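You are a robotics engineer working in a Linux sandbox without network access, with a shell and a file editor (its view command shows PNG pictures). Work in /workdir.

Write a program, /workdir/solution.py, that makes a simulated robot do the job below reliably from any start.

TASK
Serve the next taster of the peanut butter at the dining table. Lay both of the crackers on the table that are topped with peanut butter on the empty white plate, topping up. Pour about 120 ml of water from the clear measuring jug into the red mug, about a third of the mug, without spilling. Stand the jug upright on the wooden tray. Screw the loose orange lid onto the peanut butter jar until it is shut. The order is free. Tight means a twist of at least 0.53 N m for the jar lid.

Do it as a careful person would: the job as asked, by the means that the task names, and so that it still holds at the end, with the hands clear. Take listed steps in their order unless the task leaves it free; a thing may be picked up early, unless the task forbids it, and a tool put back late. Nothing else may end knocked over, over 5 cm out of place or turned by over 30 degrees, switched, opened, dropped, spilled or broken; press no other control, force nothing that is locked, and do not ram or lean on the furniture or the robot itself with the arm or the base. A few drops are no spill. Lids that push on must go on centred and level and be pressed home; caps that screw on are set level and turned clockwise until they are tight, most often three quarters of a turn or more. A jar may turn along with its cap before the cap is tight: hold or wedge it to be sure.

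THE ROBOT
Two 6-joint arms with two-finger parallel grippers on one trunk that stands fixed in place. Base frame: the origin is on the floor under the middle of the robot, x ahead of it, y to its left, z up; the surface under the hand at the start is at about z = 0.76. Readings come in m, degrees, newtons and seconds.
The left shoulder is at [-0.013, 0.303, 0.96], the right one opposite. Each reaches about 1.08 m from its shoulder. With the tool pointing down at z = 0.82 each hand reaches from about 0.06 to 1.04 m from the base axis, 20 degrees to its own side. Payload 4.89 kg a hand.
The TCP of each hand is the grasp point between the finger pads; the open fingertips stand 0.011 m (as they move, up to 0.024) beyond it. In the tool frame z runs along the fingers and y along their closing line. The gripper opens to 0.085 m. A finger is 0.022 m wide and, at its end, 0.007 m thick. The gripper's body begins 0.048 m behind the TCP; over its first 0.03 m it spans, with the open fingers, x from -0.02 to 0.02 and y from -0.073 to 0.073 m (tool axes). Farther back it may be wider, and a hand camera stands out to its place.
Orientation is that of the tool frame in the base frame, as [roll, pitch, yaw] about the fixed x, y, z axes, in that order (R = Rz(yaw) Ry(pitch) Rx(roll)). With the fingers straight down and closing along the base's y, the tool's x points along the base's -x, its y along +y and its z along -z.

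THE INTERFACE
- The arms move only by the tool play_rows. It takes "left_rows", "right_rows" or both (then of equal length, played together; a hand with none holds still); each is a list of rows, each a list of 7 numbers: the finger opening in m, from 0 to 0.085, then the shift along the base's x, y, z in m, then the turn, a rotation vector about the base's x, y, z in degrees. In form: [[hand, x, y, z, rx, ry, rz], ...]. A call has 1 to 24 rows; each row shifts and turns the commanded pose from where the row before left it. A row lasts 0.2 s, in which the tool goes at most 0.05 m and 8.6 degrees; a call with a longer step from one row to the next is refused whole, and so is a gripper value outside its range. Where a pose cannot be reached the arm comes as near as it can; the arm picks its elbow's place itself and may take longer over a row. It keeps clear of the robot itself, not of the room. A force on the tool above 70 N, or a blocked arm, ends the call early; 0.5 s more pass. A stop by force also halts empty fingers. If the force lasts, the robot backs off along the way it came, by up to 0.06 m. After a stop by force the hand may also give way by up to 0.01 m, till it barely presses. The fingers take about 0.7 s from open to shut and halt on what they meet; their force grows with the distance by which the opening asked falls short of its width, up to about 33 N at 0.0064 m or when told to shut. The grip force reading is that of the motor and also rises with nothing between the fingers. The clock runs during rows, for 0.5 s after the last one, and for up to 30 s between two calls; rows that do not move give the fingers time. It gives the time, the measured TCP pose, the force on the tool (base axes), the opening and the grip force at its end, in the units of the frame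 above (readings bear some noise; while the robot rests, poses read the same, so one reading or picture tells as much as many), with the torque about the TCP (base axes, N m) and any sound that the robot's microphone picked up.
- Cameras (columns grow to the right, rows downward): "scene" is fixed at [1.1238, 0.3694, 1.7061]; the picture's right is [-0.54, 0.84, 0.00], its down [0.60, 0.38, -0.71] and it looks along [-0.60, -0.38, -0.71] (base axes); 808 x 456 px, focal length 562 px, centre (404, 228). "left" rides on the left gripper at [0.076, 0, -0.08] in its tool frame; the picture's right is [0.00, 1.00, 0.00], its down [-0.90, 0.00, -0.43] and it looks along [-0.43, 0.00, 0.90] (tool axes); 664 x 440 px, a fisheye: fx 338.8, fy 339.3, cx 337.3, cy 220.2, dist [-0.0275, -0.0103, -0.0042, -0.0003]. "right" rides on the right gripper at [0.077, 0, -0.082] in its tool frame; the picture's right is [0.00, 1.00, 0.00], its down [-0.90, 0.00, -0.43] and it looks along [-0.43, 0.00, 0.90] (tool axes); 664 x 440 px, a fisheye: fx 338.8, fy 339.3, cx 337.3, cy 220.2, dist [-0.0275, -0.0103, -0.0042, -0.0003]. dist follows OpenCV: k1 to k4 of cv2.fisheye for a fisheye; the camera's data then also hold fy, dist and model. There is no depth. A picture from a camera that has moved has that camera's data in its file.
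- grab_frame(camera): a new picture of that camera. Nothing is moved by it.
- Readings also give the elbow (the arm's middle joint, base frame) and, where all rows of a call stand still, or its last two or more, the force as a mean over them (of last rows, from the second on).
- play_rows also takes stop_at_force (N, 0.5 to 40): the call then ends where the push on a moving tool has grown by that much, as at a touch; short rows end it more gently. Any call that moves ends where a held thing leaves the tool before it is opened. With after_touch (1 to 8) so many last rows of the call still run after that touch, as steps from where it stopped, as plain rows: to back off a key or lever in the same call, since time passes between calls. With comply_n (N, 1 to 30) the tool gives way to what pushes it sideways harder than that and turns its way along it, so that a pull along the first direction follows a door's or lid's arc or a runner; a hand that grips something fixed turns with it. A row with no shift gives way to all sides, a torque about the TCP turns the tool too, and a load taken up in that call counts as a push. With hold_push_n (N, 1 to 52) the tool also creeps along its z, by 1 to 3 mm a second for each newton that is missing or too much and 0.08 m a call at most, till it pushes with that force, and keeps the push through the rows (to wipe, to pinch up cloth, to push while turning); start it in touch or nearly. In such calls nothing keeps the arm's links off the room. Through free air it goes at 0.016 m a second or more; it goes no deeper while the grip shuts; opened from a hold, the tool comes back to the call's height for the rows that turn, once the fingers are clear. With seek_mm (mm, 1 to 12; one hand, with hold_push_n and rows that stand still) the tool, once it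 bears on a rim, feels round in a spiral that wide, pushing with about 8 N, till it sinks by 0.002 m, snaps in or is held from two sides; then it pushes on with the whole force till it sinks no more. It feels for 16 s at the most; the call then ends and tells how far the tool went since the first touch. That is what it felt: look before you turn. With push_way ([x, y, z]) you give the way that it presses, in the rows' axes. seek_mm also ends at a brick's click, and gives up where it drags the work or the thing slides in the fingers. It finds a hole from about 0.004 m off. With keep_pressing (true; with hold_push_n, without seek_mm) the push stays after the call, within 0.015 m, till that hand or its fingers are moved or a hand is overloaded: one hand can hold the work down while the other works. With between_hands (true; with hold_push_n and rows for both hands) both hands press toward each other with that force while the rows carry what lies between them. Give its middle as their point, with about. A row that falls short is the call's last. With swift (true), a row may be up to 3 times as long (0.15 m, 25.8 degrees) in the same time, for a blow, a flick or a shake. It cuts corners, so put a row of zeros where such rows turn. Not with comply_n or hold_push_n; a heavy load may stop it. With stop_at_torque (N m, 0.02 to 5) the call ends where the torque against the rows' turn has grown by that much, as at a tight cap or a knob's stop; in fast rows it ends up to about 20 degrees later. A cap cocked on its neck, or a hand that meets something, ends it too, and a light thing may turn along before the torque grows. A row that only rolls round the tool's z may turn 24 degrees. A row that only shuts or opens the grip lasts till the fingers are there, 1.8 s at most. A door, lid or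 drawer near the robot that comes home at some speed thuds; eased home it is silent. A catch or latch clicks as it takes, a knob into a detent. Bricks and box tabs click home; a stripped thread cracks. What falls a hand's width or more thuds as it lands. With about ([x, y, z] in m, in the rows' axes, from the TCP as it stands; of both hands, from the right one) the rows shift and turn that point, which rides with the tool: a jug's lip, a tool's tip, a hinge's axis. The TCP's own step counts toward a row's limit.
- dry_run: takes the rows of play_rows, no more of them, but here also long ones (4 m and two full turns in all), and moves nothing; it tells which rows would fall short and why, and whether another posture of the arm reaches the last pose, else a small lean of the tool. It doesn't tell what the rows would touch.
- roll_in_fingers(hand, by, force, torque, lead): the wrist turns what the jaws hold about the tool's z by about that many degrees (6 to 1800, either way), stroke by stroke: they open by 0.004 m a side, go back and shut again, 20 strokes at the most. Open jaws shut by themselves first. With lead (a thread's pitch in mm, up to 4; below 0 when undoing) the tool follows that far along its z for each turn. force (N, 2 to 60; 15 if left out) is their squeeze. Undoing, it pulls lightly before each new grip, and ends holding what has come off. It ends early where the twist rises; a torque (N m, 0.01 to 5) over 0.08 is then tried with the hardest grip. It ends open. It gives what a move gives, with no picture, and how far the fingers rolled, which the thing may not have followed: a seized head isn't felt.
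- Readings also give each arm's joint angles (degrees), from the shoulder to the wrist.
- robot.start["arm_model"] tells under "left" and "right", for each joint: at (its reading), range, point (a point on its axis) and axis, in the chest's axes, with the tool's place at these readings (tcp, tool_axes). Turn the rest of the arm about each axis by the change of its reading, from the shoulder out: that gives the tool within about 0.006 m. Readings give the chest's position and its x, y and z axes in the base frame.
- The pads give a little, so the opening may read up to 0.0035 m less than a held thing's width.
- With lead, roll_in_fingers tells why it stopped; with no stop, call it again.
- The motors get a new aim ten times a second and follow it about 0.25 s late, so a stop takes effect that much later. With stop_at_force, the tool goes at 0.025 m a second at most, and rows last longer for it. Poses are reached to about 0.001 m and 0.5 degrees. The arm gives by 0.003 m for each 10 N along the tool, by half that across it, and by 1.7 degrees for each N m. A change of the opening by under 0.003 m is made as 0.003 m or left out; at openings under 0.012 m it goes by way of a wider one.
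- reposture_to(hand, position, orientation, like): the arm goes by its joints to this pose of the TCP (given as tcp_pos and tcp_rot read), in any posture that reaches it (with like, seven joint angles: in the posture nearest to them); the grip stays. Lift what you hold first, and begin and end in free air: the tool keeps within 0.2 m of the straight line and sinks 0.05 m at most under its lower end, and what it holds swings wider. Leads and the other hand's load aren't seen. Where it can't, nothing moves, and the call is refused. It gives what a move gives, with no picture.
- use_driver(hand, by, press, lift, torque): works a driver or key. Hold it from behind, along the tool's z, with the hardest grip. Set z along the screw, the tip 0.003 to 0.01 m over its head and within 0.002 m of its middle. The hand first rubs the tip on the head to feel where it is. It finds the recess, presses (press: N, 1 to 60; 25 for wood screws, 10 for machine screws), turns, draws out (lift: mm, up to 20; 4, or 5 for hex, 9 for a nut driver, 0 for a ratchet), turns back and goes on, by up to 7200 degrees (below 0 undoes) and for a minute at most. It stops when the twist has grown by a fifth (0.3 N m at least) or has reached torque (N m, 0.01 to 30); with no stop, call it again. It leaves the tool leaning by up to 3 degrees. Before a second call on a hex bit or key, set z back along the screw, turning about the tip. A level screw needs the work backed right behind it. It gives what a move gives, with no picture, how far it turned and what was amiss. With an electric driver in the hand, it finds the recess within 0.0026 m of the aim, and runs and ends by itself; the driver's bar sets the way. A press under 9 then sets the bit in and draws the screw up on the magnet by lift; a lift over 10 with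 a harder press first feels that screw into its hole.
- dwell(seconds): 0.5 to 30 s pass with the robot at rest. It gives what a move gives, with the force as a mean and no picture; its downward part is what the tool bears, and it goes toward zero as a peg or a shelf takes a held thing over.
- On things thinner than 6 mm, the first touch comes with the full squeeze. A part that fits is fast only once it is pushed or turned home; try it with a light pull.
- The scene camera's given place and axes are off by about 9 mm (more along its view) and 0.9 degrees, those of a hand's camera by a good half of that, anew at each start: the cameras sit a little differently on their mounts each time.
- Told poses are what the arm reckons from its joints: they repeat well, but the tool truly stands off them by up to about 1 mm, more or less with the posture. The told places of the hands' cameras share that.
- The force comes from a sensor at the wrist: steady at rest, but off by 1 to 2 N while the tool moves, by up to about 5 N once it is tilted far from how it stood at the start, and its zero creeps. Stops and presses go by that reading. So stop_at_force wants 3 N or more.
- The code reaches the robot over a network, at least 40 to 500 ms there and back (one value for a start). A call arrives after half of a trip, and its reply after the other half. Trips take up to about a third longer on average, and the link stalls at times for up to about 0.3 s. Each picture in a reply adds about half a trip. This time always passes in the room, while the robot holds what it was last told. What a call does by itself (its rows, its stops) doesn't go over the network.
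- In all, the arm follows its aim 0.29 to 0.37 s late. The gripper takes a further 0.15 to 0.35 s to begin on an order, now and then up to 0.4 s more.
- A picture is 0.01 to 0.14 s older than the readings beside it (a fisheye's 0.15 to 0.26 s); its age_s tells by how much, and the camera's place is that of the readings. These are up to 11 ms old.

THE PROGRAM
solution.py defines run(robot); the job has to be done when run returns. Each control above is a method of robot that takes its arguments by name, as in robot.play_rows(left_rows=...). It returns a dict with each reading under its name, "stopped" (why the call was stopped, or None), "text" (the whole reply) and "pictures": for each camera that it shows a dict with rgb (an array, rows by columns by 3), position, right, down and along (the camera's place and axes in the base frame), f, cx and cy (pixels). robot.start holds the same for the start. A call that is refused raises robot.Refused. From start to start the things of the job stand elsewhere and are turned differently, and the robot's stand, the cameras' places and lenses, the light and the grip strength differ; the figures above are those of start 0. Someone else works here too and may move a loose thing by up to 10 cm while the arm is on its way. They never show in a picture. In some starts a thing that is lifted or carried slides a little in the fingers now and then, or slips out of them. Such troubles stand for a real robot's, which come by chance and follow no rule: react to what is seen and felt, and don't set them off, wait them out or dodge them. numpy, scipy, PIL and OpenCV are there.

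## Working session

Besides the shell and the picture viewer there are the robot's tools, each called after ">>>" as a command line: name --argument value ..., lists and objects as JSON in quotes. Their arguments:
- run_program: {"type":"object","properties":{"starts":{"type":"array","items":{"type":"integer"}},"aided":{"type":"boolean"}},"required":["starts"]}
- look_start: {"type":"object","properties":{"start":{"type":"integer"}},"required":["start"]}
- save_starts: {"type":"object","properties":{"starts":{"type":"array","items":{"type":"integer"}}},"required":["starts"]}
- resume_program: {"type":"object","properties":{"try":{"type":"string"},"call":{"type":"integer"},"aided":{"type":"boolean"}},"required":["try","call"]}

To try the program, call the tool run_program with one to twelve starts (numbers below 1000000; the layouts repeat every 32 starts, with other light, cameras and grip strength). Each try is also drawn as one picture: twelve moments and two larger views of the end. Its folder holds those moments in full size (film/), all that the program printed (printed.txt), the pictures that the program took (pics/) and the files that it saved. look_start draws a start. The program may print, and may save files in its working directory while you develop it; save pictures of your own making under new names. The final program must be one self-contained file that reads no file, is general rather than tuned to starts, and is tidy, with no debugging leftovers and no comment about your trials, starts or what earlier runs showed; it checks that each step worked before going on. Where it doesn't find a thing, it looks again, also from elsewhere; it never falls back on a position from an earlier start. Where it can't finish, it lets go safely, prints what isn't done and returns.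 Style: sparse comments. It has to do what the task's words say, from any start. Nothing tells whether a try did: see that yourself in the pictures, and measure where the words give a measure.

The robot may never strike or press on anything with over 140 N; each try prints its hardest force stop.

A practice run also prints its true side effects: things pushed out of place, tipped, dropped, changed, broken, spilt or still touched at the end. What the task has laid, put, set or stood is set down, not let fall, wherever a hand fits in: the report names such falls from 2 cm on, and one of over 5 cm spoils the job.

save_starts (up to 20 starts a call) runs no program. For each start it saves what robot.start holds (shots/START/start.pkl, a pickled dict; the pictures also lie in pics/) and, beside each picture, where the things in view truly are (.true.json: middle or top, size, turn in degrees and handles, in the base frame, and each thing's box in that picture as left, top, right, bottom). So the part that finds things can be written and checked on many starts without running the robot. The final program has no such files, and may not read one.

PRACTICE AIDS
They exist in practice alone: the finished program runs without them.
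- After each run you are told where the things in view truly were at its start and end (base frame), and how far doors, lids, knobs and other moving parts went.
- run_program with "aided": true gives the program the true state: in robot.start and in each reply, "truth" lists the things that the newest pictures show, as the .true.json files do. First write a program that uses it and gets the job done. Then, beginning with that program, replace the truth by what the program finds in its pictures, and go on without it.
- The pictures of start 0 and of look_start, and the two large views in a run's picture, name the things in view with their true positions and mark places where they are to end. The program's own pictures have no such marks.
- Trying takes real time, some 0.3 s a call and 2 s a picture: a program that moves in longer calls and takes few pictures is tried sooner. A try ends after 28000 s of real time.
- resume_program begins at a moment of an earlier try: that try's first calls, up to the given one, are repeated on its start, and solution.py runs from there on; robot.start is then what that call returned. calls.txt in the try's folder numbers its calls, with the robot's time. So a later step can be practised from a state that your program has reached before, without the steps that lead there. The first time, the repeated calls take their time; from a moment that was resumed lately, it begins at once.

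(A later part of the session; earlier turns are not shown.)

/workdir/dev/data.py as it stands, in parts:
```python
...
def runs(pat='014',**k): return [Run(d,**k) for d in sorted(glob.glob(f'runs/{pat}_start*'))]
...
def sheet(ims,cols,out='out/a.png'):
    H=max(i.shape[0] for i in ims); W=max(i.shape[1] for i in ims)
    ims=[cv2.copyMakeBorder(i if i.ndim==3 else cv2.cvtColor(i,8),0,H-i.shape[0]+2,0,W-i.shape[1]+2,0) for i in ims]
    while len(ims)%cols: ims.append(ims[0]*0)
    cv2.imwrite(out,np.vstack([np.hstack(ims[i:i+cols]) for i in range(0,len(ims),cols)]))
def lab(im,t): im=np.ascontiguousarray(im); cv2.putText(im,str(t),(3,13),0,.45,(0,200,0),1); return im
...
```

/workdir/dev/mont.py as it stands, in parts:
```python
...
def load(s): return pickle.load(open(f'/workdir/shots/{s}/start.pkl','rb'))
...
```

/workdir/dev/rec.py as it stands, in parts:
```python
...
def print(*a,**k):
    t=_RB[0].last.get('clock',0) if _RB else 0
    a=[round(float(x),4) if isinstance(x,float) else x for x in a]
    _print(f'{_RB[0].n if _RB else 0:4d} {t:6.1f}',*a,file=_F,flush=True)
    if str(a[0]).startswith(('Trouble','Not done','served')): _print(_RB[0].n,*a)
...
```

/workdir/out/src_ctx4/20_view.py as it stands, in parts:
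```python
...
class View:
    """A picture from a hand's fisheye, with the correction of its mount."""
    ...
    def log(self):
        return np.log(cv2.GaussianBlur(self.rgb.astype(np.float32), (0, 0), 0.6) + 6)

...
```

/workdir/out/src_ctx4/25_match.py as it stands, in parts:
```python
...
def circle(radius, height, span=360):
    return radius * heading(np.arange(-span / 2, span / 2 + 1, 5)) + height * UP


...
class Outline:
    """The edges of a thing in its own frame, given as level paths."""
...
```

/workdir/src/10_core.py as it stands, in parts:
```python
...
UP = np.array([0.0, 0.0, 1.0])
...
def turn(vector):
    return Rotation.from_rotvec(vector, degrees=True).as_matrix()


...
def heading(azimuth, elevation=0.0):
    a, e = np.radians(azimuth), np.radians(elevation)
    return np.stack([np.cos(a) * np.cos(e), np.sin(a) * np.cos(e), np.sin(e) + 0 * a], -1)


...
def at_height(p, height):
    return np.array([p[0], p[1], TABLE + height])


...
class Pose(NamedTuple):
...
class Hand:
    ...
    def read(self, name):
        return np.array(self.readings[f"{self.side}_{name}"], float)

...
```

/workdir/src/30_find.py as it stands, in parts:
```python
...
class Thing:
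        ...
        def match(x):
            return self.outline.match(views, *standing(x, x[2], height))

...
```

```bash
cd /workdir && cat src/50_job.py
```

```text
# ---------------------------------------------------------------- the job

SERVING = 120       # millilitres
TIGHT = 0.85        # newton metres


class Water:
    """The right hand pours while the left one's camera watches the level in the mug."""

    def __init__(self, table):
        self.table, self.hand, self.eye = table, table.right, table.left
        (self.jug,), (self.mug,), (self.tray,) = (table.seek(kind) for kind in (Jug, Mug, Tray))
        self.served, self.stock, self.onset, self.azimuth = 0.0, None, 50.0, None

    def do(self):
        if self.served < SERVING - 20:
            self.take_jug()
            self.pour()
        elif not self.hand.load:
            self.take_jug()
        self.stand_jug()
        if abs(self.served - SERVING) > 25:
            return f"the mug holds about {self.served:.0f} ml"

    # Taking the jug

    def inspector(self):
        near = apart(self.jug.position, self.hand.chain.points[0]) < 0.3
        return self.table.employ(self.eye if near else self.hand)

    def rate_take(self, pose, grasp):
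        tool = pose @ grasp
        hover = tool.backed(Jug.hover)
        here = self.table.comfort(self.hand, [], [hover.raised(0.05), hover, tool], opening=Jug.opening, skip=[self.jug])
        if here is None or here < 14:
            return None
        later = max(filter(None, (self.rate_pour(azimuth, grasp, [tool]) for azimuth in range(45, 211, 15))), default=None)
        return later and here + later

    def take_jug(self):
        table, hand, jug = self.table, self.hand, self.jug
        if self.stock is None:
            self.stock = table.gauge(self.inspector(), jug)
        if self.stock is None:
            raise Trouble("the water in the jug was not seen")
        for _ in range(3):
            eye = self.inspector()
            table.settle(eye, jug, lambda: overhead(jug.position, 0.225, 150))
            table.employ(hand)
            if any(self.rate_take(jug.pose, grasp) for grasp in jug.grasps()):
                break
            self.shift_jug()
        grasp = best(jug.grasps(), lambda grasp: self.rate_take(jug.pose, grasp), "take the jug by its handle")
        table.go(hand, (jug.pose @ grasp).backed(Jug.hover + 0.02), still=0)
        if not jug.stands_in([hand.look()], 0.012):
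            raise Trouble("the jug is no longer where it was")
        table.seize(hand, jug, grasp)

    def plan_shift(self):
        """The hand, pinch and way for the least shift that brings the handle within reach."""
        table, jug = self.table, self.jug
        start, yaw = jug.position, jug.yaw

        def way(place, by, pinch):
            return lambda s: standing(start + s * (place - start), yaw + s * by) @ pinch

        def rate(option):
            hand, pinch, place, by, taking = option
            poses = [way(place, by, pinch)(s) for s in np.linspace(0, 1, 13)]
            rating = table.comfort(hand, [], poses, opening=0.07, load=jug.balls(pinch), skip=[jug])
            return rating and rating + taking - 0.1 * abs(by)

        places = sorted(Grid(BARE, 0.04).points(0).reshape(-1, 3), key=lambda place: apart(place, start))
        for place in [start] + places[:40]:
            takings = {by: max(filter(None, (self.rate_take(standing(place, yaw + by), grasp) for grasp in jug.grasps())),
                               default=0) for by in range(-90, 91, 30)}
            for hand in (self.hand, self.eye):
                options = [(hand, pinch, place, by, taking) for by, taking in takings.items() if taking > 45
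                           for pinch in jug.pinches()]
                if any(map(rate, options)):
                    _, pinch, _, by, _ = best(options, rate, "")
                    return hand, way(place, by, pinch), max(apart(place, start) / 0.012, abs(by) / 3.5, 1), pinch
        raise OutOfReach("there is no way to turn the jug's handle toward the hand")

    def shift_jug(self):
        """The pinch is a poor hold, so the jug stays just over the table."""
        table, jug = self.table, self.jug
        table.rest(self.hand)
        hand, way, steps, pinch = self.plan_shift()
        table.employ(hand).grip(0.07)
        table.go(hand, way(0).backed(0.08), still=0)
        if not jug.stands_in([hand.look()], 0.008):
            raise Trouble("the jug is no longer where it was")
        hand.approach(way(0))
        if abs(hand.grip(0) - 0.048) > 0.004:
            raise Trouble("the jug is not squarely between the fingers")
        hand.move(way(0).raised(0.014), pace=0.2)
        hand.sweep(lambda s: way(s).raised(0.014), steps)
        hand.feel(0.03, 4.5)
        hand.release(0.07)
        hand.move(hand.pose.backed(0.08), pace=0.4, still=0)
        jug.stand(way(1) @ pinch.inverse)

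    # Pouring

    def pouring(self, azimuth, tilt):
        """The jug's pose; as it tips, its lip comes forward and down over the middle of the mug."""
        away = max(1 - tilt / (self.onset - 4), 0)
        R = turn(azimuth * UP) @ turn([0, tilt, 0])
        height = max(0.125, 0.04 + (R @ (Jug.lip - [0.05, 0, 0]))[2]) + 0.02 * away
        lip = at_height(self.mug.position, height) - (0.005 + 0.08 * away) * heading(azimuth)
        return Pose(lip - R @ Jug.lip, R)

    def rate_pour(self, azimuth, grasp, way=()):
        poses = [self.pouring(azimuth, tilt) @ grasp for tilt in range(0, 73, 12)]
        if abs(wrap(azimuth_of(poses[0].rotation[:, 2]) - 130)) > 80:
            return None     # the hand would be behind the mug
        rating = self.table.comfort(self.hand, way, poses, load=self.jug.balls(grasp), skip=[self.mug, self.jug])
        return rating and rating - 0.05 * abs(azimuth - 100)

    def watch_pose(self):
        """Plans the pour; the left hand then looks into the mug from across it."""
        table, hand, eye = self.table, self.hand, self.eye
        self.azimuth = best(range(45, 211, 15), lambda azimuth: self.rate_pour(azimuth, hand.grasp), "pour")
        angles = hand.plan([self.pouring(self.azimuth, tilt) @ hand.grasp for tilt in range(0, 73, 12)])
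        swept = np.vstack([hand.chain.balls(q, hand.opening, hand.burden) for q in angles[-7:]])

        def pose(side):
            return Pose(at_height(self.mug.position + 0.125 * heading(side), 0.16), frame(heading(side + 180, -45), UP))

        def rate(side):
            angles = eye.plan([pose(side)])
            if angles and (room := separation(eye.chain.balls(angles[-1], eye.opening), swept)) > 0.015:
                rating = table.comfort(eye, [], [pose(side)])
                return rating and rating + 400 * min(room, 0.06) - 0.1 * abs(side - self.azimuth)

        return pose(best(range(15, 181, 15), rate, "watch the mug"))

    def pour(self):
        table, hand, eye = self.table, self.hand, self.eye
        self.onset = Jug.tilt_for(self.stock - self.served)
        for _ in range(3):
            table.settle(eye, self.mug, self.watch_pose)
            table.go(hand, self.pouring(self.azimuth, 0) @ hand.grasp)
            if table.confirm(eye, self.mug):
                break
        else:
            raise Trouble("the mug does not stay in its place")
        try:
            self.meter()
        finally:
            if hand.load:
                self.tip(self.onset - 9)
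                hand.wait(1)
                self.tip(0)
        self.served = self.mug.water([eye.look()]) or 0.0
        print("served", self.served)

    def meter(self):
        """Tips the jug on for as long as the stream would fall short of the serving."""
        hand, eye, mug = self.hand, self.eye, self.mug
        limit = Jug.tilt_for(self.stock - SERVING) + 4
        self.tip(self.onset - 4)
        if not mug.stands_in([eye.look()], 0.006):
            raise Trouble("the mug is no longer where it was")
        tilt, history = self.onset, []
        self.tip(tilt)
        for _ in range(45):
            seen = mug.water([eye.look(steady=True)])
            self.served = max(seen or 0.0, self.served)
            history = history[-2:] + [(hand.readings["clock"], self.served)]
            flow = (self.served - history[0][1]) / max(history[-1][0] - history[0][0], 1.0)
            print("meter", tilt, seen, mug.step, flow)
            if self.served + 1.2 * flow > SERVING - 2:
                return
            short = SERVING - self.served - 5 * flow
            if short > 0 and tilt < limit:
                tilt += np.clip(short / 110, 0.3, 0.8)
                self.tip(tilt)
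            else:
                hand.wait(0.5)

    def tip(self, tilt):
        hand = self.hand
        axis = (hand.pose @ hand.grasp.inverse).rotation[:, 2]
        now = np.degrees(np.arctan2(axis @ heading(self.azimuth), axis[2]))
        hand.sweep(lambda s: self.pouring(self.azimuth, now + s * (tilt - now)) @ hand.grasp, abs(tilt - now) / 3 + 0.1)

    # Standing it on the tray

    def choose_stance(self):
        table, hand, tray = self.table, self.hand, self.tray

        def rate(option):
            along, stance = option
            tool = stance @ hand.grasp
            rating = table.comfort(hand, [], [tool.raised(0.1), tool, tool.backed(Jug.hover)], skip=[tray])
            return rating and rating - 60 * abs(along) - 0.03 * abs(wrap(azimuth_of(stance.rotation[:, 0]) - self.jug.yaw))

        options = [(along, standing(tray.position + along * heading(tray.yaw) + 0.02 * heading(yaw), yaw, Tray.floor))
                   for along in (0, -0.045, 0.045) for yaw in range(0, 360, 15)]
        return best(options, rate, "stand the jug on the tray")[1]

    def stand_jug(self):
        table, hand, eye = self.table, self.hand, self.eye
        for _ in range(3):
            table.settle(eye, self.tray, lambda: lookout(REST["left"]))
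            stance = self.choose_stance()
            table.go(hand, (stance @ hand.grasp).raised(0.09), still=0)
            if self.tray.stands_in([eye.look()], 0.02):
                break
        else:
            raise Trouble("the tray does not stay in its place")
        table.set_down(hand, stance)
        self.jug.stand(stance)
        print("stands", self.jug.stands_in([hand.look()], 0.03, Tray.floor))


class Crackers:
    def __init__(self, table, jar):
        self.table, self.hand, self.jar = table, table.right, jar
        self.crackers, (self.plate,) = table.seek(Cracker, 2), table.seek(Plate)

    def do(self):
        self.table.employ(self.hand)
        for _ in range(4):
            waiting = [cracker for cracker in self.crackers if not self.on_plate(cracker)]
            if not waiting:
                return None
            self.lay(min(waiting, key=lambda cracker: apart(cracker.position, self.plate.position)))
        raise Trouble("a cracker does not stay on the plate")

    def on_plate(self, cracker):
        return apart(cracker.position, self.plate.position) < 0.065

    def choose_place(self, cracker, grasp):
        """Side by side, with the fingers across the line between the two."""
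        laid = [other for other in self.crackers if other is not cracker and self.on_plate(other)]
        if laid:
            side = azimuth_of(self.plate.position - laid[0].position)
            distance = max(0.07 - apart(self.plate.position, laid[0].position), 0.02)
            sides = [side]
        else:
            distance, sides = 0.035, range(0, 360, 30)
        reach = azimuth_of(self.plate.position - self.hand.chain.points[0])
        options = [standing(self.plate.position + distance * heading(side), side + flip - azimuth_of(grasp.rotation[:, 0]),
                            Plate.floor) for side in sides for flip in (0, 180)]

        def rate(pose):
            tool = pose @ grasp
            rating = self.table.comfort(self.hand, [], [tool.raised(0.05), tool], skip=[self.plate, *self.crackers])
            return rating and rating + 100 * (pose.position - self.plate.position) @ heading(reach)

        return best(options, rate, "reach the plate")

    def lay(self, cracker):
        table, hand = self.table, self.hand
        table.take(hand, cracker)
        table.settle(hand, self.plate, lambda: (self.choose_place(cracker, hand.grasp) @ hand.grasp).raised(0.035))
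        table.set_down(hand, self.choose_place(cracker, hand.grasp))
        table.confirm(hand, cracker)


class Closing:
    """The jar is brought to where one hand can hold it while the other screws the lid on."""

    def __init__(self, table):
        self.table, self.left, self.right = table, table.left, table.right
        (self.jar,), (self.lid,) = table.seek(Jar), table.seek(Lid)
        self.home, self.bench, self.tight = None, None, False

    def holding(self, place, azimuth=110):
        """The holder's poses: above the jar, behind it, and round it."""
        hold = Pose(at_height(place, 0.036) - 0.005 * heading(azimuth), frame(heading(azimuth, -18), UP))
        return hold.backed(0.05).raised(0.1), hold.backed(0.035), hold

    def bring_jar(self):
        table, hand, jar = self.table, self.right, self.jar
        if self.bench is not None:
            return
        table.take(hand, jar)
        self.home = self.home or jar.pose
        low = [thing for thing in table.things if isinstance(thing, (Cracker, Lid, Jar))]

        def rate(place):
            if hand.plan([standing(place, jar.yaw) @ hand.grasp]):
                return table.comfort(hand, [], self.holding(place), skip=low)

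        bench = table.free_place(jar, (0.42, -0.15), rate)
        table.set_down(hand, standing(bench, jar.yaw))
        self.bench = bench

    def do(self):
        if not self.tight:
            self.bring_jar()
            if not isinstance(self.jar, ShutJar):
                self.fetch_lid()
                self.hold_jar()
                self.seat_lid()
            else:
                self.hold_jar()
            self.screw()
            self.let_go()
        self.return_jar()

    def fetch_lid(self):
        table, lid = self.table, self.lid
        if not lid.top_up:
            self.take_lid(self.right)
            if not lid.top_up:
                return self.hand_over()
            table.put_aside(self.right, (0.45, -0.1))
        table.bring_to_left(lid)
        self.take_lid(self.left)

    def take_lid(self, hand):
        self.table.take(hand, self.lid)
        hand.grasp = Pose(hand.grasp.position, downward(0))

    def hand_over(self):
        """The right hand holds the lid out top first and the left takes it from that side."""
        table, left, right, lid = self.table, self.left, self.right, self.lid

        def offering(place):
            return [Pose(at_height(place, 0.24), frame(heading(*way), UP)) for way in ((135, -30), (115, 20))]

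        def rate(place):
            halfway, offer = offering(place)
            rating = table.comfort(right, [halfway], [offer, offer.backed(0.06)])
            return rating and rating - 60 * apart(place, (0.45, -0.15))

        halfway, offer = offering(best([(x, y) for x in (0.4, 0.45, 0.5) for y in (-0.15, -0.1, -0.05, 0)], rate,
                                       "hand the lid over"))
        table.go(right, Pose(halfway.position, right.pose.rotation), still=0)
        right.move(halfway, still=0)
        right.move(offer, pace=0.6)
        table.check_hold(right, Lid.held)
        top = right.pose @ right.grasp.inverse
        inward = top.rotation[:, 2]
        closing = right.pose.rotation[:, 1]
        meet = Pose(top.position - 0.0005 * inward, frame(inward, -closing * np.sign(closing[0])))
        left.grip(OPEN)
        table.go(left, Pose(meet.backed(0.1).raised(0.1).position, frame(-UP, meet.rotation[:, 0])), still=0)
        left.move(meet.backed(0.1))
        left.look()
        left.move(meet.backed(0.035), pace=0.5, still=0)
        left.approach(meet)
        if abs(left.grip(0) - lid.span) > 0.004:
            left.release()
            left.move(meet.backed(0.1))
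            raise Trouble("the left hand missed the lid")
        right.release()
        lid.top_up, left.load, left.grasp = True, lid, Pose(0.0185 * UP, downward(0))
        right.move(right.pose.backed(0.06), pace=0.5, still=0)
        left.move(left.pose.backed(0.06), pace=0.5, still=0)

    def hold_jar(self):
        table, left, right, jar = self.table, self.left, self.right, self.jar
        table.go(left, overhead(jar.position + [0, 0.17, 0], 0.24, 155), still=0)
        right.grip(OPEN)
        above, behind, hold = self.holding(jar.position)
        right.move(above)
        if table.update(jar, [right.look()], 0.03) is None:
            self.bench = None
            raise Trouble("the jar is not where it was stood")
        above, behind, hold = self.holding(jar.position)
        right.move(behind, pace=0.5, still=0)
        right.approach(hold)
        if abs(right.grip(0) - jar.span) > 0.004:
            raise Trouble("the jar is not squarely between the fingers")

    def seat_lid(self):
        table, left, jar = self.table, self.left, self.jar
        table.go(left, overhead(jar.position - 0.06 * heading(150), 0.2, 150))
        if table.update(jar, [left.look()], 0.015) is None:
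            raise Trouble("the jar's neck was not seen")
        table.check_hold(left, Lid.held)
        seated = standing(jar.position, 150 - azimuth_of(left.grasp.rotation[:, 0]), 0.084) @ left.grasp
        left.move(seated.raised(0.03), pace=0.5, still=0)
        left.move(seated.raised(0.02), pace=0.2)
        self.right.look()
        if not left.feel(0.03, 4):
            raise Trouble("the lid did not meet the jar")
        print("lid touch", left.pose.height - seated.height)
        if left.pose.height > seated.height + 0.004:
            left.play([[0] * 7] * 3, hold_push_n=8, seek_mm=6)
            print("lid sought", left.pose.height - seated.height)
        if abs(left.pose.height - seated.height) > 0.004:
            left.move(seated.raised(0.03), pace=0.3)
            raise Trouble("the lid does not sit on the neck")
        centre = (left.pose @ left.grasp.inverse).position
        left.release()
        shut = ShutJar(at_height(centre, 0))
        shut.yaw = jar.yaw
        table.things = [thing for thing in table.things if thing not in (jar, self.lid)] + [shut]
        self.jar = shut
        self.right.look()

    def screw(self):
        left, right, turned = self.left, self.right, 0.0
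        if apart(left.pose.position, self.jar.position) > 0.02:
            left.grip(OPEN)
            self.table.go(left, overhead(self.jar.position, 0.14, 150))
            left.approach(overhead(self.jar.position, 0.102, 150))
        for _ in range(10):
            left.move(overhead(self.jar.position, 0.102, 150))
            if abs(left.grip(0) - Lid.span) > 0.004:
                raise Trouble("the lid is not squarely between the fingers")
            left.wait()
            free, start = left.read("moment")[2], left.yaw
            stopped = left.play([[0, 0, 0, 0, 0, 0, -3]] * 24, hold_push_n=6, stop_at_torque=0.25)
            while stopped and wrap(start - left.yaw) < 85:
                left.wait()
                twist = left.read("moment")[2] - free
                print("  twist", round(twist, 2), round(turned + wrap(start - left.yaw), 1), left.pose.height)
                if twist > TIGHT:
                    self.tight = True
                    break
                left.play([[0, 0, 0, 0, 0, 0, -np.clip(3 * (TIGHT - twist), 0.7, 2.5)]])
            turned += wrap(start - left.yaw)
            left.release()
            if self.tight:
                right.look()
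                return
        raise Trouble("the lid does not come tight")

    def let_go(self):
        left, right = self.left, self.right
        left.move(left.pose.raised(0.1), pace=0.5, still=0)
        self.table.rest(left)
        right.release()
        right.move(right.pose.backed(0.035), pace=0.3, still=0)
        right.move(right.pose.backed(0.015).raised(0.14), pace=0.6, still=0)

    def return_jar(self):
        table, hand, jar = self.table, self.right, self.jar
        if apart(jar.position, self.home.position) < 0.015:
            return

        def then(grasp, hover):
            tool = self.home @ grasp
            return table.comfort(hand, [hover], [tool.raised(0.04), tool, tool.backed(jar.hover)], skip=[jar])

        table.take(hand, jar, then)
        table.set_down(hand, self.home)
        table.confirm(hand, jar)


def attempt(table, step, refused, tries=4):
    """Runs a step until it works; returns what is left amiss, if anything."""
    for _ in range(tries):
        try:
            return step()
        except (Trouble, refused) as trouble:
            amiss = str(trouble)
            print("Trouble:", amiss)
        try:
            table.recover()
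        except (Trouble, refused) as trouble:
            print("Trouble:", trouble)
    return amiss


def run(robot):
    table = Table(robot)
    table.views = table.survey(table.right) + table.survey(table.left)
    table.seek(Cruet)
    water, closing = Water(table), Closing(table)
    crackers = Crackers(table, closing)
    for what, step in (("water", water.do), ("jar", closing.bring_jar), ("crackers", crackers.do), ("lid", closing.do)):
        amiss = attempt(table, step, robot.Refused)
        if amiss:
            print(f"Not done: {what}: {amiss}")
    table.rest(table.right)
    table.rest(table.left)
```

```bash
cd /workdir && cat dev/rec.py dev/ed.py dev/w1.py dev/data.py dev/show.py dev/tr.py
```

```text
# ---- dev recorder
import pickle as _pk, sys as _sys, traceback as _tb
_LOG=[]; TRUTH=[]
class _Rec:
    def __init__(s,robot): s._r=robot; s.start=robot.start; s.Refused=robot.Refused; s.last=robot.start; s.n=0; s._t(robot.start)
    now=[]
    def _t(s,r):
        for t in r.get('truth') or []:
            if 'centre' not in t: continue
            same=[o for o in TRUTH if o['name']==t['name']]
            if t['name'] in('mug','topped cracker','peanut butter dollop','teaspoon'): same=[o for o in same if apart(o['centre'],t['centre'])<.03]
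            for o in same: TRUTH.remove(o)
            TRUTH.append(t)
        s.now=TRUTH
    def __getattr__(s,name):
        f=getattr(s._r,name)
        def call(**k):
            r=f(**k); s._t(r); s.n+=1
            fr=_sys._getframe(1); st=[]
            while fr and fr.f_code.co_name!='run': st.append(fr.f_code.co_name); fr=fr.f_back
            e=dict(call=name,n=s.n,stack=st[::-1],truth=r.get('truth'),opt={a:b for a,b in k.items() if 'rows' not in a},tag=getattr(s,'_tag',''))
            if name=='grab_frame':
                p=dict(r['pictures'][k['camera']]); p['png']=cv2.imencode('.png',p.pop('rgb'))[1]; e['pic']=p
            else: s.last=r
            e['state']={a:b for a,b in s.last.items() if a not in('pictures','arm_model','truth','text')}
            _LOG.append(e); return r
        return call
    _tag=''
_print=print; _F=open('log.txt','w'); _RB=[]
def print(*a,**k):
    t=_RB[0].last.get('clock',0) if _RB else 0
    a=[round(float(x),4) if isinstance(x,float) else x for x in a]
    _print(f'{_RB[0].n if _RB else 0:4d} {t:6.1f}',*a,file=_F,flush=True)
    if str(a[0]).startswith(('Trouble','Not done','served')): _print(_RB[0].n,*a)
_NM={'cracker':'topped cracker','lid':'jar lid','jar':'peanut butter jar','plate':'snack plate','red mug':'mug','jug':'measuring jug','tray':'wooden tray','cruet stand':'pine cone'}
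def _err(th):
    T=[t for t in _RB[0].now if t['name']==_NM[th.name]]
    if not T: return ''
    ax=lambda t:np.array(t['centre'])-{'mug':.019,'measuring jug':.015}.get(t['name'],0)*heading(t['yaw'])
    t=min(T,key=lambda t:apart(ax(t),th.position)); e=((th.position-ax(t))[:2]*1e3).round(1)
    return f'err {e} '+(f'{wrap(th.yaw-t["yaw"]-180*(th.name=="jug"),th.period):.1f}' if th.period else '')+(' BIG' if np.hypot(*e)>6 else '')
def _hook(cls,name,after):
    f=getattr(cls,name)
    def g(s,*a,**k):
        pre=getattr(a[0],'grasp',None) if a else None
        r=f(s,*a,**k); after(s,a,r,pre); return r
    setattr(cls,name,g)
if 'Table' in globals():
    _hook(Table,'update',lambda s,a,r,p:print('update',a[0].name,a[0].position[:2],'off',r,'rating',round(a[0].rating,2),_err(a[0])))
    _hook(Table,'seek',lambda s,a,r,p:[print('seek',t.name,t.position[:2],round(t.rating,2),_err(t)) for t in r])
    _hook(Table,'survey',lambda s,a,r,p:print('mount',a[0].side,a[0].mount*[1e3,1e3,1e3,1,1,1]))
    _hook(Table,'seize',lambda s,a,r,p:print('took',a[1].name,a[0].side,'yaw',round(a[0].yaw),'lean',round(np.linalg.norm(swing_and_yaw(a[0].pose.rotation)[0])),'w',a[0].width,'h',a[0].pose.height))
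    _hook(Table,'gauge',lambda s,a,r,p:print('gauge',a[1].name,r,a[1].level,round(a[1].step,2),_err(a[1])))
    _hook(Table,'check_hold',lambda s,a,r,p:print('hold',a[0].load.name,a[0].side,((a[0].grasp.inverse@p).position*1e3).round(1),turn_vector((a[0].grasp.inverse@p).rotation).round(1)))
    _hook(Hand,'feel',lambda s,a,r,p:print('feel',s.load and s.load.name,r,'h',s.pose.height,'foot',s.load and (s.pose@s.grasp.inverse).height))
_run=run
def run(robot):
    np.set_printoptions(precision=4,suppress=True,linewidth=170)
    _RB.append(_Rec(robot))
    try: _run(_RB[0])
    except Exception: _tb.print_exc(file=_sys.stdout)
    finally: print('end'); _pk.dump(dict(log=_LOG,model=robot.start.get('arm_model')),open('log.pkl','wb'))
import os; os.chdir('/workdir')
def sub(p,old,new):
    s=open(p).read(); assert s.count(old)==1,(p,old,s.count(old)); open(p,'w').write(s.replace(old,new))
def between(p,a,b,new):
    s=open(p).read(); assert s.count(a)==1,(a,s.count(a)); i=s.index(a); j=s.index(b,i); open(p,'w').write(s[:i]+new+s[j:])
C,V,M,F,T,J='src/10_core.py','src/20_view.py','src/25_match.py','src/30_find.py','src/40_table.py','src/50_job.py'

def run(robot):
    table = Table(robot)
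    table.views = table.survey(table.right) + table.survey(table.left)
    table.seek(Cruet)
    water, closing = Water(table), Closing(table)
    crackers = Crackers(table, closing)
    print("Not done" , attempt(table, water.do, robot.Refused))
    table.rest(table.right)
    print("served gauge", table.gauge(table.left, water.mug))
    table.rest(table.left)
import pickle,glob,os,sys,time
os.chdir('/workdir')
for f in sorted(glob.glob('src/[123]*.py')): exec(compile(open(f).read(),f,'exec'))
np.set_printoptions(precision=4,suppress=True,linewidth=170)
class Run:
    def __init__(s,d,recal=False):
        s.dir=d; s.name=d.split('_start')[-1]; D=pickle.load(open(d+'/log.pkl','rb')); s.log=D['log']; s.shots=[e for e in s.log if 'pic' in e]
        s.truth=[]
        for e in s.log:
            for t in e['truth'] or []:
                if 'centre' in t and not any(o['name']==t['name'] and apart(o['centre'],t['centre'])<.03 for o in s.truth): s.truth.append(t)
        f=d+'/mount.pkl'
        if recal or not os.path.exists(f):
            s.mount={h:np.zeros(6) for h in('left','right')}
            s.mount={h:calibrate([s.view(e) for e in s.shots if e['opt']['camera']==h and(e['tag'] not in('','plate') or 'survey' in e['stack'])],b) for h,b in(('right',(.3,.9,-.58,.1)),('left',(.2,.8,-.35,.35)))}
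            pickle.dump(s.mount,open(f,'wb'))
        s.mount=pickle.load(open(f,'rb'))
    def view(s,e):
        p=dict(e['pic']); p['rgb']=cv2.imdecode(p['png'],1); v=View(p,s.mount[e['opt']['camera']]); v.e=e; return v
    def views(s,tag,cam=None): return [s.view(e) for e in s.shots if (e['tag']==tag or tag in e['stack']) and cam in(None,e['opt']['camera'])]
    def T(s,name): return [t for t in s.truth if t['name']==name and not(name=='mug' and t['centre'][0]>.6)]
    def axis(s,name):
        t=s.T(name)[0]; return np.array(t['centre'])-{'mug':.019,'measuring jug':.015}.get(name,0)*heading(t['yaw'])
def runs(pat='014',**k): return [Run(d,**k) for d in sorted(glob.glob(f'runs/{pat}_start*'))]
def ortho(v,c,w,h,n=150):
    g=Grid((c[0]-w,c[0]+w,c[1]-w,c[1]+w),2*w/n); return np.ascontiguousarray(v.sample(g.points(h),v.rgb)[0][:n,:n][::-1,::-1,::-1])
def sheet(ims,cols,out='out/a.png'):
    H=max(i.shape[0] for i in ims); W=max(i.shape[1] for i in ims)
    ims=[cv2.copyMakeBorder(i if i.ndim==3 else cv2.cvtColor(i,8),0,H-i.shape[0]+2,0,W-i.shape[1]+2,0) for i in ims]
    while len(ims)%cols: ims.append(ims[0]*0)
    cv2.imwrite(out,np.vstack([np.hstack(ims[i:i+cols]) for i in range(0,len(ims),cols)]))
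def lab(im,t): im=np.ascontiguousarray(im); cv2.putText(im,str(t),(3,13),0,.45,(0,200,0),1); return im
def white(v):
    l=v.log[v.valid>0][::7]; g=l.mean(1); return np.median(l[g>=np.percentile(g,70)],0)
def aligned(v,c,yaw,w,h,n=200,im=None):
    u=np.linspace(w,-w,n); P=at_height(c,h)+u[:,None,None]*heading(yaw)+u[None,:,None]*heading(yaw+90)
    return v.sample(P,im)
def show(l,gain=1): return np.clip(np.exp(l*gain)*200,0,255).astype(np.uint8)[...,::-1]
NAMES={Cracker:'topped cracker',Lid:'jar lid',Jar:'peanut butter jar',Plate:'snack plate',Mug:'mug',Jug:'measuring jug',Tray:'wooden tray'}
def tpose(K,t):
    c=np.array(t['centre'])-{'mug':.019,'measuring jug':.015}.get(t['name'],0)*heading(t['yaw']); return c,t['yaw']+180*(K is Jug)
def report(K,V,box,truths):
    """best true and best false rating, and fit error"""
    pad=K.radius+.02; o=Overlay(V,np.add(box,[-pad,pad,-pad,pad]),K.cell); S=K.rate(o); x,y=o.grid.x,o.grid.y
    S[(x<box[0])|(x>box[1])|(y<box[2])|(y>box[3])]=0; pk=o.peaks(S,4,K.radius); T=[tpose(K,t) for t in truths]; s=''
    for c,yaw in T:
        if not(box[0]<c[0]<box[1] and box[2]<c[1]<box[3]): continue
        m=[(a,p) for a,p in pk if apart(p,c)<.025 and a>0]
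        if not m: s+='MISS '; continue
        f=K(m[0][1]).fit(V); d=(f.position-c)*1e3; s+=f'{m[0][0]:.2f}({d[0]:.0f},{d[1]:.0f}'+(f',{wrap(f.yaw-yaw,K.period):.0f}°' if K.period else '')+') '
    fa=[(a,p) for a,p in pk if all(apart(p,c)>=.025 for c,_ in T)]
    return s+(f'f{fa[0][0]:.2f}'+(f'@{fa[0][1][:2].round(2)}' if fa[0][0]>K.sure else '') if fa else '')
# show.py rundir n0 n1 [cols] : pictures and readings of calls n0..n1
import sys; exec(open('/workdir/dev/data.py').read())
import pickle
d=sys.argv[1]; n0,n1=int(sys.argv[2]),int(sys.argv[3]); cols=int(sys.argv[4]) if len(sys.argv)>4 else 3
L=pickle.load(open(d+'/log.pkl','rb'))['log']; ims=[]
for e in L:
    if not n0<=e['n']<=n1: continue
    s=e['state']
    print(e['n'],round(s['clock'],1),e['call'],'>'.join(x for x in e['stack'] if x not in('attempt','do','play','sweep','call'))[-50:],e['opt'],end=' ')
    if 'pic' in e:
        ims.append(lab(cv2.imdecode(e['pic']['png'],1)[...,::-1],f"{e['n']} {e['opt']['camera']}")); 
        print([(t['name'],t['centre'],t['yaw']) for t in e['truth'] or [] if t['name'] in('jar lid','peanut butter jar')] if '-t' in sys.argv else '')
    else:
        print(*[f"\n      {h[0]} {np.array(s[h+'_tcp_pos'])} {s[h+'_tcp_rot']} w{s[h+'_grip_width']} F{s[h+'_force']} M{s[h+'_moment']}" for h in('left','right') if '-'+h[0] in sys.argv],s.get('stopped') or '')
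if ims: sheet(ims,min(cols,len(ims)))
# tr.py rundir n0 n1 hand [truthname]: one line per call
import sys,pickle,numpy as np
d,n0,n1,h=sys.argv[1],int(sys.argv[2]),int(sys.argv[3]),sys.argv[4]; nm=sys.argv[5] if len(sys.argv)>5 else None
for e in pickle.load(open(d+'/log.pkl','rb'))['log']:
    if not n0<=e['n']<=n1: continue
    s=e['state']; st='>'.join(x for x in e['stack'] if x not in('attempt','do','play','sweep','call','g','move','wait'))[-26:]
    if 'pic' in e: print(e['n'],'pic',[(t['centre'],t['yaw'],t.get('tilt')) for t in e['truth'] or [] if t['name']==nm]); continue
    extra={k:v for k,v in s.items() if 'sound' in k or 'heard' in k}
    print(e['n'],round(s['clock'],1),st,s[h+'_tcp_pos'],s[h+'_tcp_rot'],'w',s[h+'_grip_width'],'g',s[h+'_grasp_force'],'F',s[h+'_force'],'M',s[h+'_moment'],(s.get('stopped') or '')[:70],extra or '')
```

```bash
cd /workdir
cat > dev/m1.py <<'E'
exec(open('/workdir/dev/data.py').read())
R=runs('022')
ims=[]
for r,ns in zip(R,([33,35,41,192],[123,126,129,211],[33,39,152,171])):
    for e in r.shots:
        if e['n'] in ns or e['n']+1 in ns and 0: ims.append(lab(cv2.imdecode(e['pic']['png'],1)[...,::-1],f"{r.name} {e['n']}"))
    print([e['n'] for e in r.shots])
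E
cat > dev/m1.py <<'E'
exec(open('/workdir/dev/data.py').read())
ims=[]
for s,ns in ((3,[32,40,194]),(5,[122,128,210])):
    L=pickle.load(open(f'runs/022_start{s}/log.pkl','rb'))['log']
    for e in L:
        if 'pic' in e and e['n'] in ns:
            ims.append(lab(cv2.imdecode(e['pic']['png'],1)[...,::-1],f"{s} {e['n']}")); print([t for t in e['truth'] if t['name']=='measuring jug'])
sheet(ims,3)
E
python3 dev/m1.py
```

```text
[{'name': 'measuring jug', 'centre': [0.368, -0.159, 0.832], 'size': [0.173, 0.12, 0.145], 'yaw': -97.0, 'tilt': 0, 'foot_top_z': [0.76, 0.905], 'handles': [[0.359, -0.239, 0.84]]}]
[{'name': 'measuring jug', 'centre': [0.369, -0.159, 0.862], 'size': [0.173, 0.12, 0.145], 'yaw': -96.0, 'tilt': 6, 'foot_top_z': [0.782, 0.941], 'handles': [[0.36, -0.239, 0.87]]}]
[{'name': 'measuring jug', 'centre': [0.336, -0.168, 0.859], 'size': [0.173, 0.12, 0.145], 'yaw': -81.0, 'tilt': 5, 'foot_top_z': [0.779, 0.938], 'handles': [[0.347, -0.248, 0.868]]}]
[{'name': 'measuring jug', 'centre': [0.387, -0.227, 0.861], 'size': [0.173, 0.12, 0.145], 'yaw': 98.0, 'tilt': 1, 'foot_top_z': [0.787, 0.935], 'handles': [[0.377, -0.148, 0.87]]}]
[{'name': 'measuring jug', 'centre': [0.386, -0.227, 0.862], 'size': [0.173, 0.12, 0.145], 'yaw': 94.0, 'tilt': 7, 'foot_top_z': [0.781, 0.942], 'handles': [[0.379, -0.147, 0.87]]}]
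[{'name': 'measuring jug', 'centre': [0.402, -0.208, 0.851], 'size': [0.173, 0.12, 0.145], 'yaw': 72.0, 'tilt': 8, 'foot_top_z': [0.766, 0.936], 'handles': [[0.426, -0.133, 0.869]]}]
```

View /workdir/out/a.png

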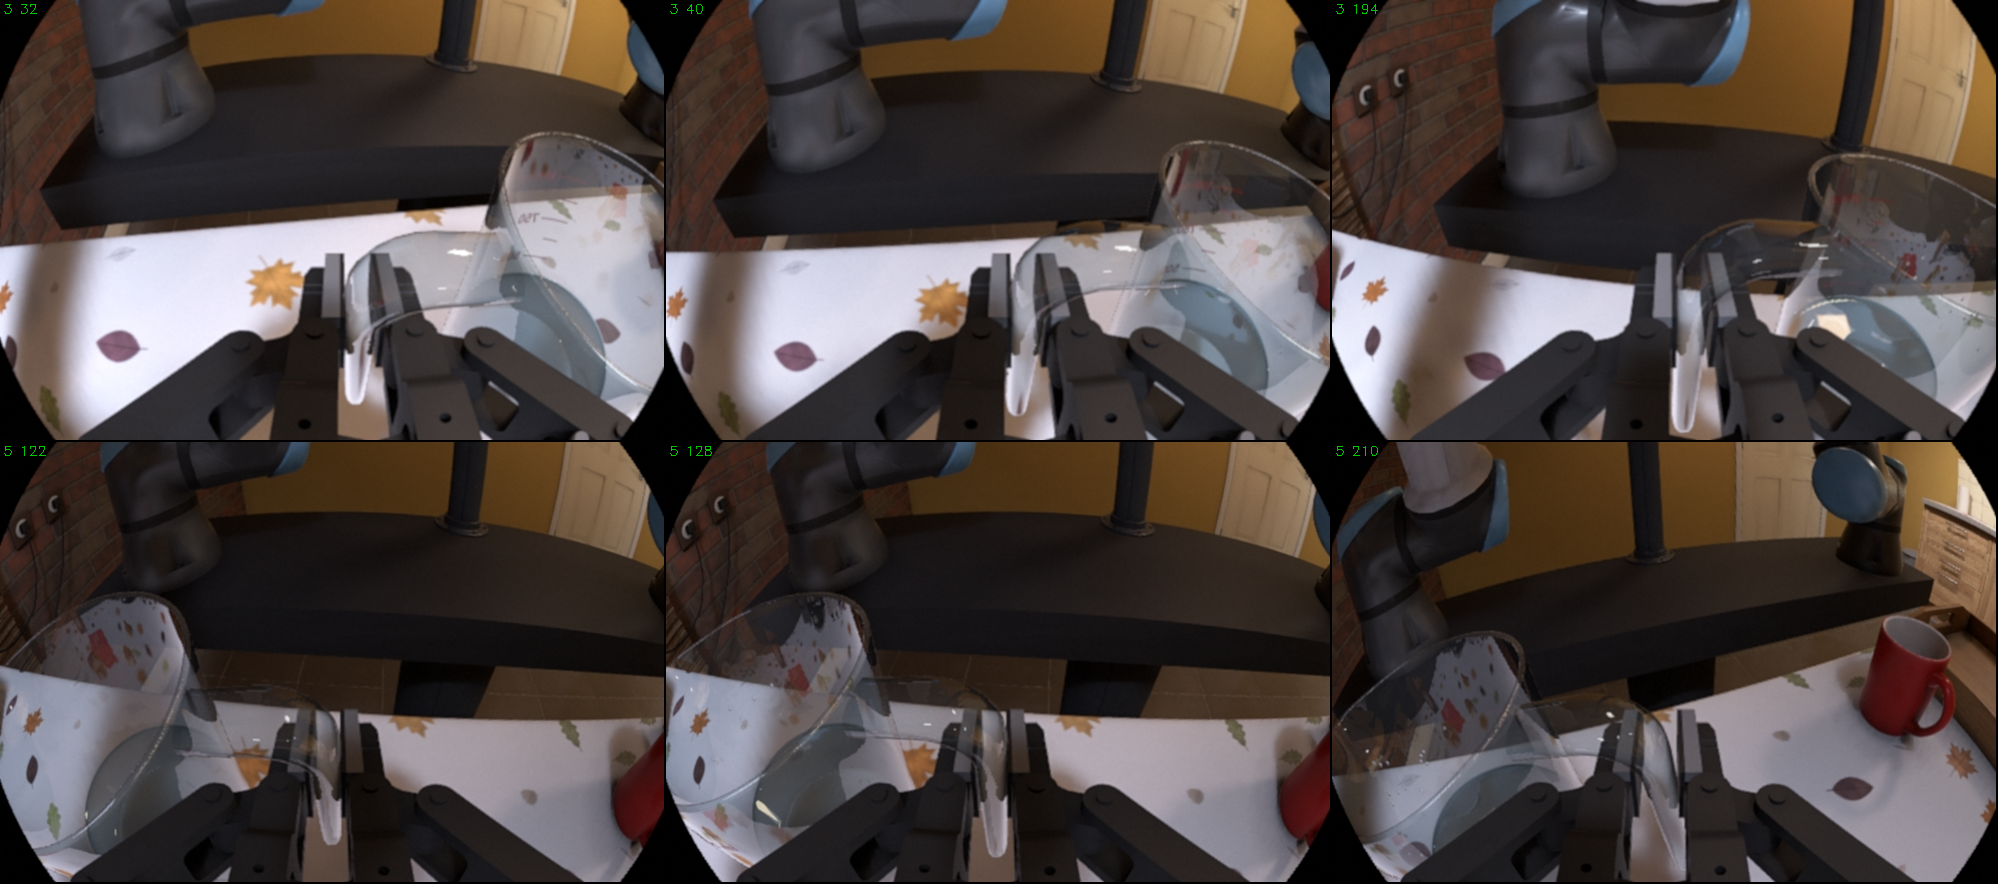

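```bash
cd /workdir && cat > dev/m2.py <<'E'
exec(open('/workdir/dev/data.py').read())
import re
D=[]
for s in (3,5,7):
    d=f'runs/022_start{s}'
    L=pickle.load(open(d+'/log.pkl','rb'))['log']
    txt=open(d+'/log.txt').read()
    m=np.array([float(x) for x in re.search(r'mount right \[(.*?)\]',txt).group(1).split()])*[1e-3,1e-3,1e-3,1,1,1]
    tags={int(a):b for a,b in re.findall(r'^\s*(\d+)\s+[\d.]+ (gripped|lifted|carry)',txt,re.M)}
    for e in L:
        if 'pic' in e and e['n'] in tags:
            p=dict(e['pic']); p['rgb']=cv2.imdecode(p['png'],1); st=e['state']
            tool=Pose(np.array(st['right_tcp_pos']),Rotation.from_euler('xyz',st['right_tcp_rot'],degrees=True).as_matrix())
            t=[t for t in e['truth'] if t['name']=='measuring jug'][0]
            D.append(dict(s=s,n=e['n'],tag=tags[e['n']],p=p,m=m,tool=tool,t=t,w=st['right_grip_width']))
pickle.dump([{**d,'tool':tuple(d['tool'])} for d in D],open('out/held.pkl','wb'))
# calibrate rim on the gripped pictures
for d in D:
    if d['tag']!='gripped': continue
    v=View(d['p'],d['m']); t=d['t']; c=at_height(np.array(t['centre'])-.015*heading(t['yaw']),0)
    rs,hs=np.arange(.055,.0625,.0005),np.arange(.140,.149,.0005)
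    S=np.array([[Outline(circle(r,h)[np.abs(np.arange(-180,181,5))>=0]).match([v],c,np.eye(3)) for h in hs] for r in rs])
    i,j=np.unravel_index(S.argmax(),S.shape); print(d['s'],d['n'],round(rs[i],4),round(hs[j],4),round(S.max(),2),'handle',((np.array(t['handles'][0])-c)@turn((t['yaw']+180)*UP)*1e3).round(1))
E
python3 dev/m2.py
```

```text
3 32 0.0605 0.145 0.68 handle [-95.5  -0.8  80. ]
3 54 0.061 0.1445 0.72 handle [-95.2  -0.4  80. ]
3 76 0.059 0.1455 0.69 handle [-95.1   0.2  80. ]
3 98 0.0605 0.145 0.66 handle [-96.  -1.  80.]
3 120 0.06 0.145 0.64 handle [-95.1  -0.2  80. ]
3 142 0.0595 0.145 0.69 handle [-96.1   0.2  80. ]
3 164 0.06 0.145 0.73 handle [-95.2  -0.4  80. ]
3 186 0.0595 0.1455 0.73 handle [-95.1   0.2  80. ]
3 208 0.0605 0.145 0.76 handle [-95.1   0.2  80. ]
5 32 0.057 0.1445 0.64 handle [-95.8  -0.2  80. ]
5 54 0.0575 0.146 0.61 handle [-94.8   1.   80. ]
5 76 0.0565 0.1445 0.61 handle [-94.8  -0.4  80. ]
5 98 0.0565 0.144 0.6 handle [-95.2  -0.1  80. ]
5 120 0.059 0.146 0.62 handle [-94.9  -0.9  80. ]
5 142 0.0595 0.1455 0.64 handle [-95.    0.3  80. ]
5 164 0.0595 0.146 0.72 handle [-96.   -0.4  80. ]
5 186 0.06 0.146 0.72 handle [-95.6  -1.   80. ]
5 208 0.0585 0.146 0.71 handle [-95.7   0.4  80. ]
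7 33 0.06 0.1435 0.66 handle [-95.1  -0.2  80. ]
7 55 0.059 0.145 0.63 handle [-95.6   0.2  80. ]
7 77 0.0595 0.144 0.65 handle [-95.4  -0.4  80. ]
7 99 0.0595 0.144 0.63 handle [-95.2  -1.   80. ]
7 121 0.06 0.1435 0.65 handle [-95.1  -0.2  80. ]
7 143 0.06 0.1435 0.61 handle [-95.   1.  80.]
7 165 0.06 0.144 0.53 handle [-95.  -0.  80.]
7 187 0.06 0.144 0.55 handle [-95.    0.4  80. ]
7 209 0.058 0.143 0.5 handle [-96.    0.4  80. ]
```

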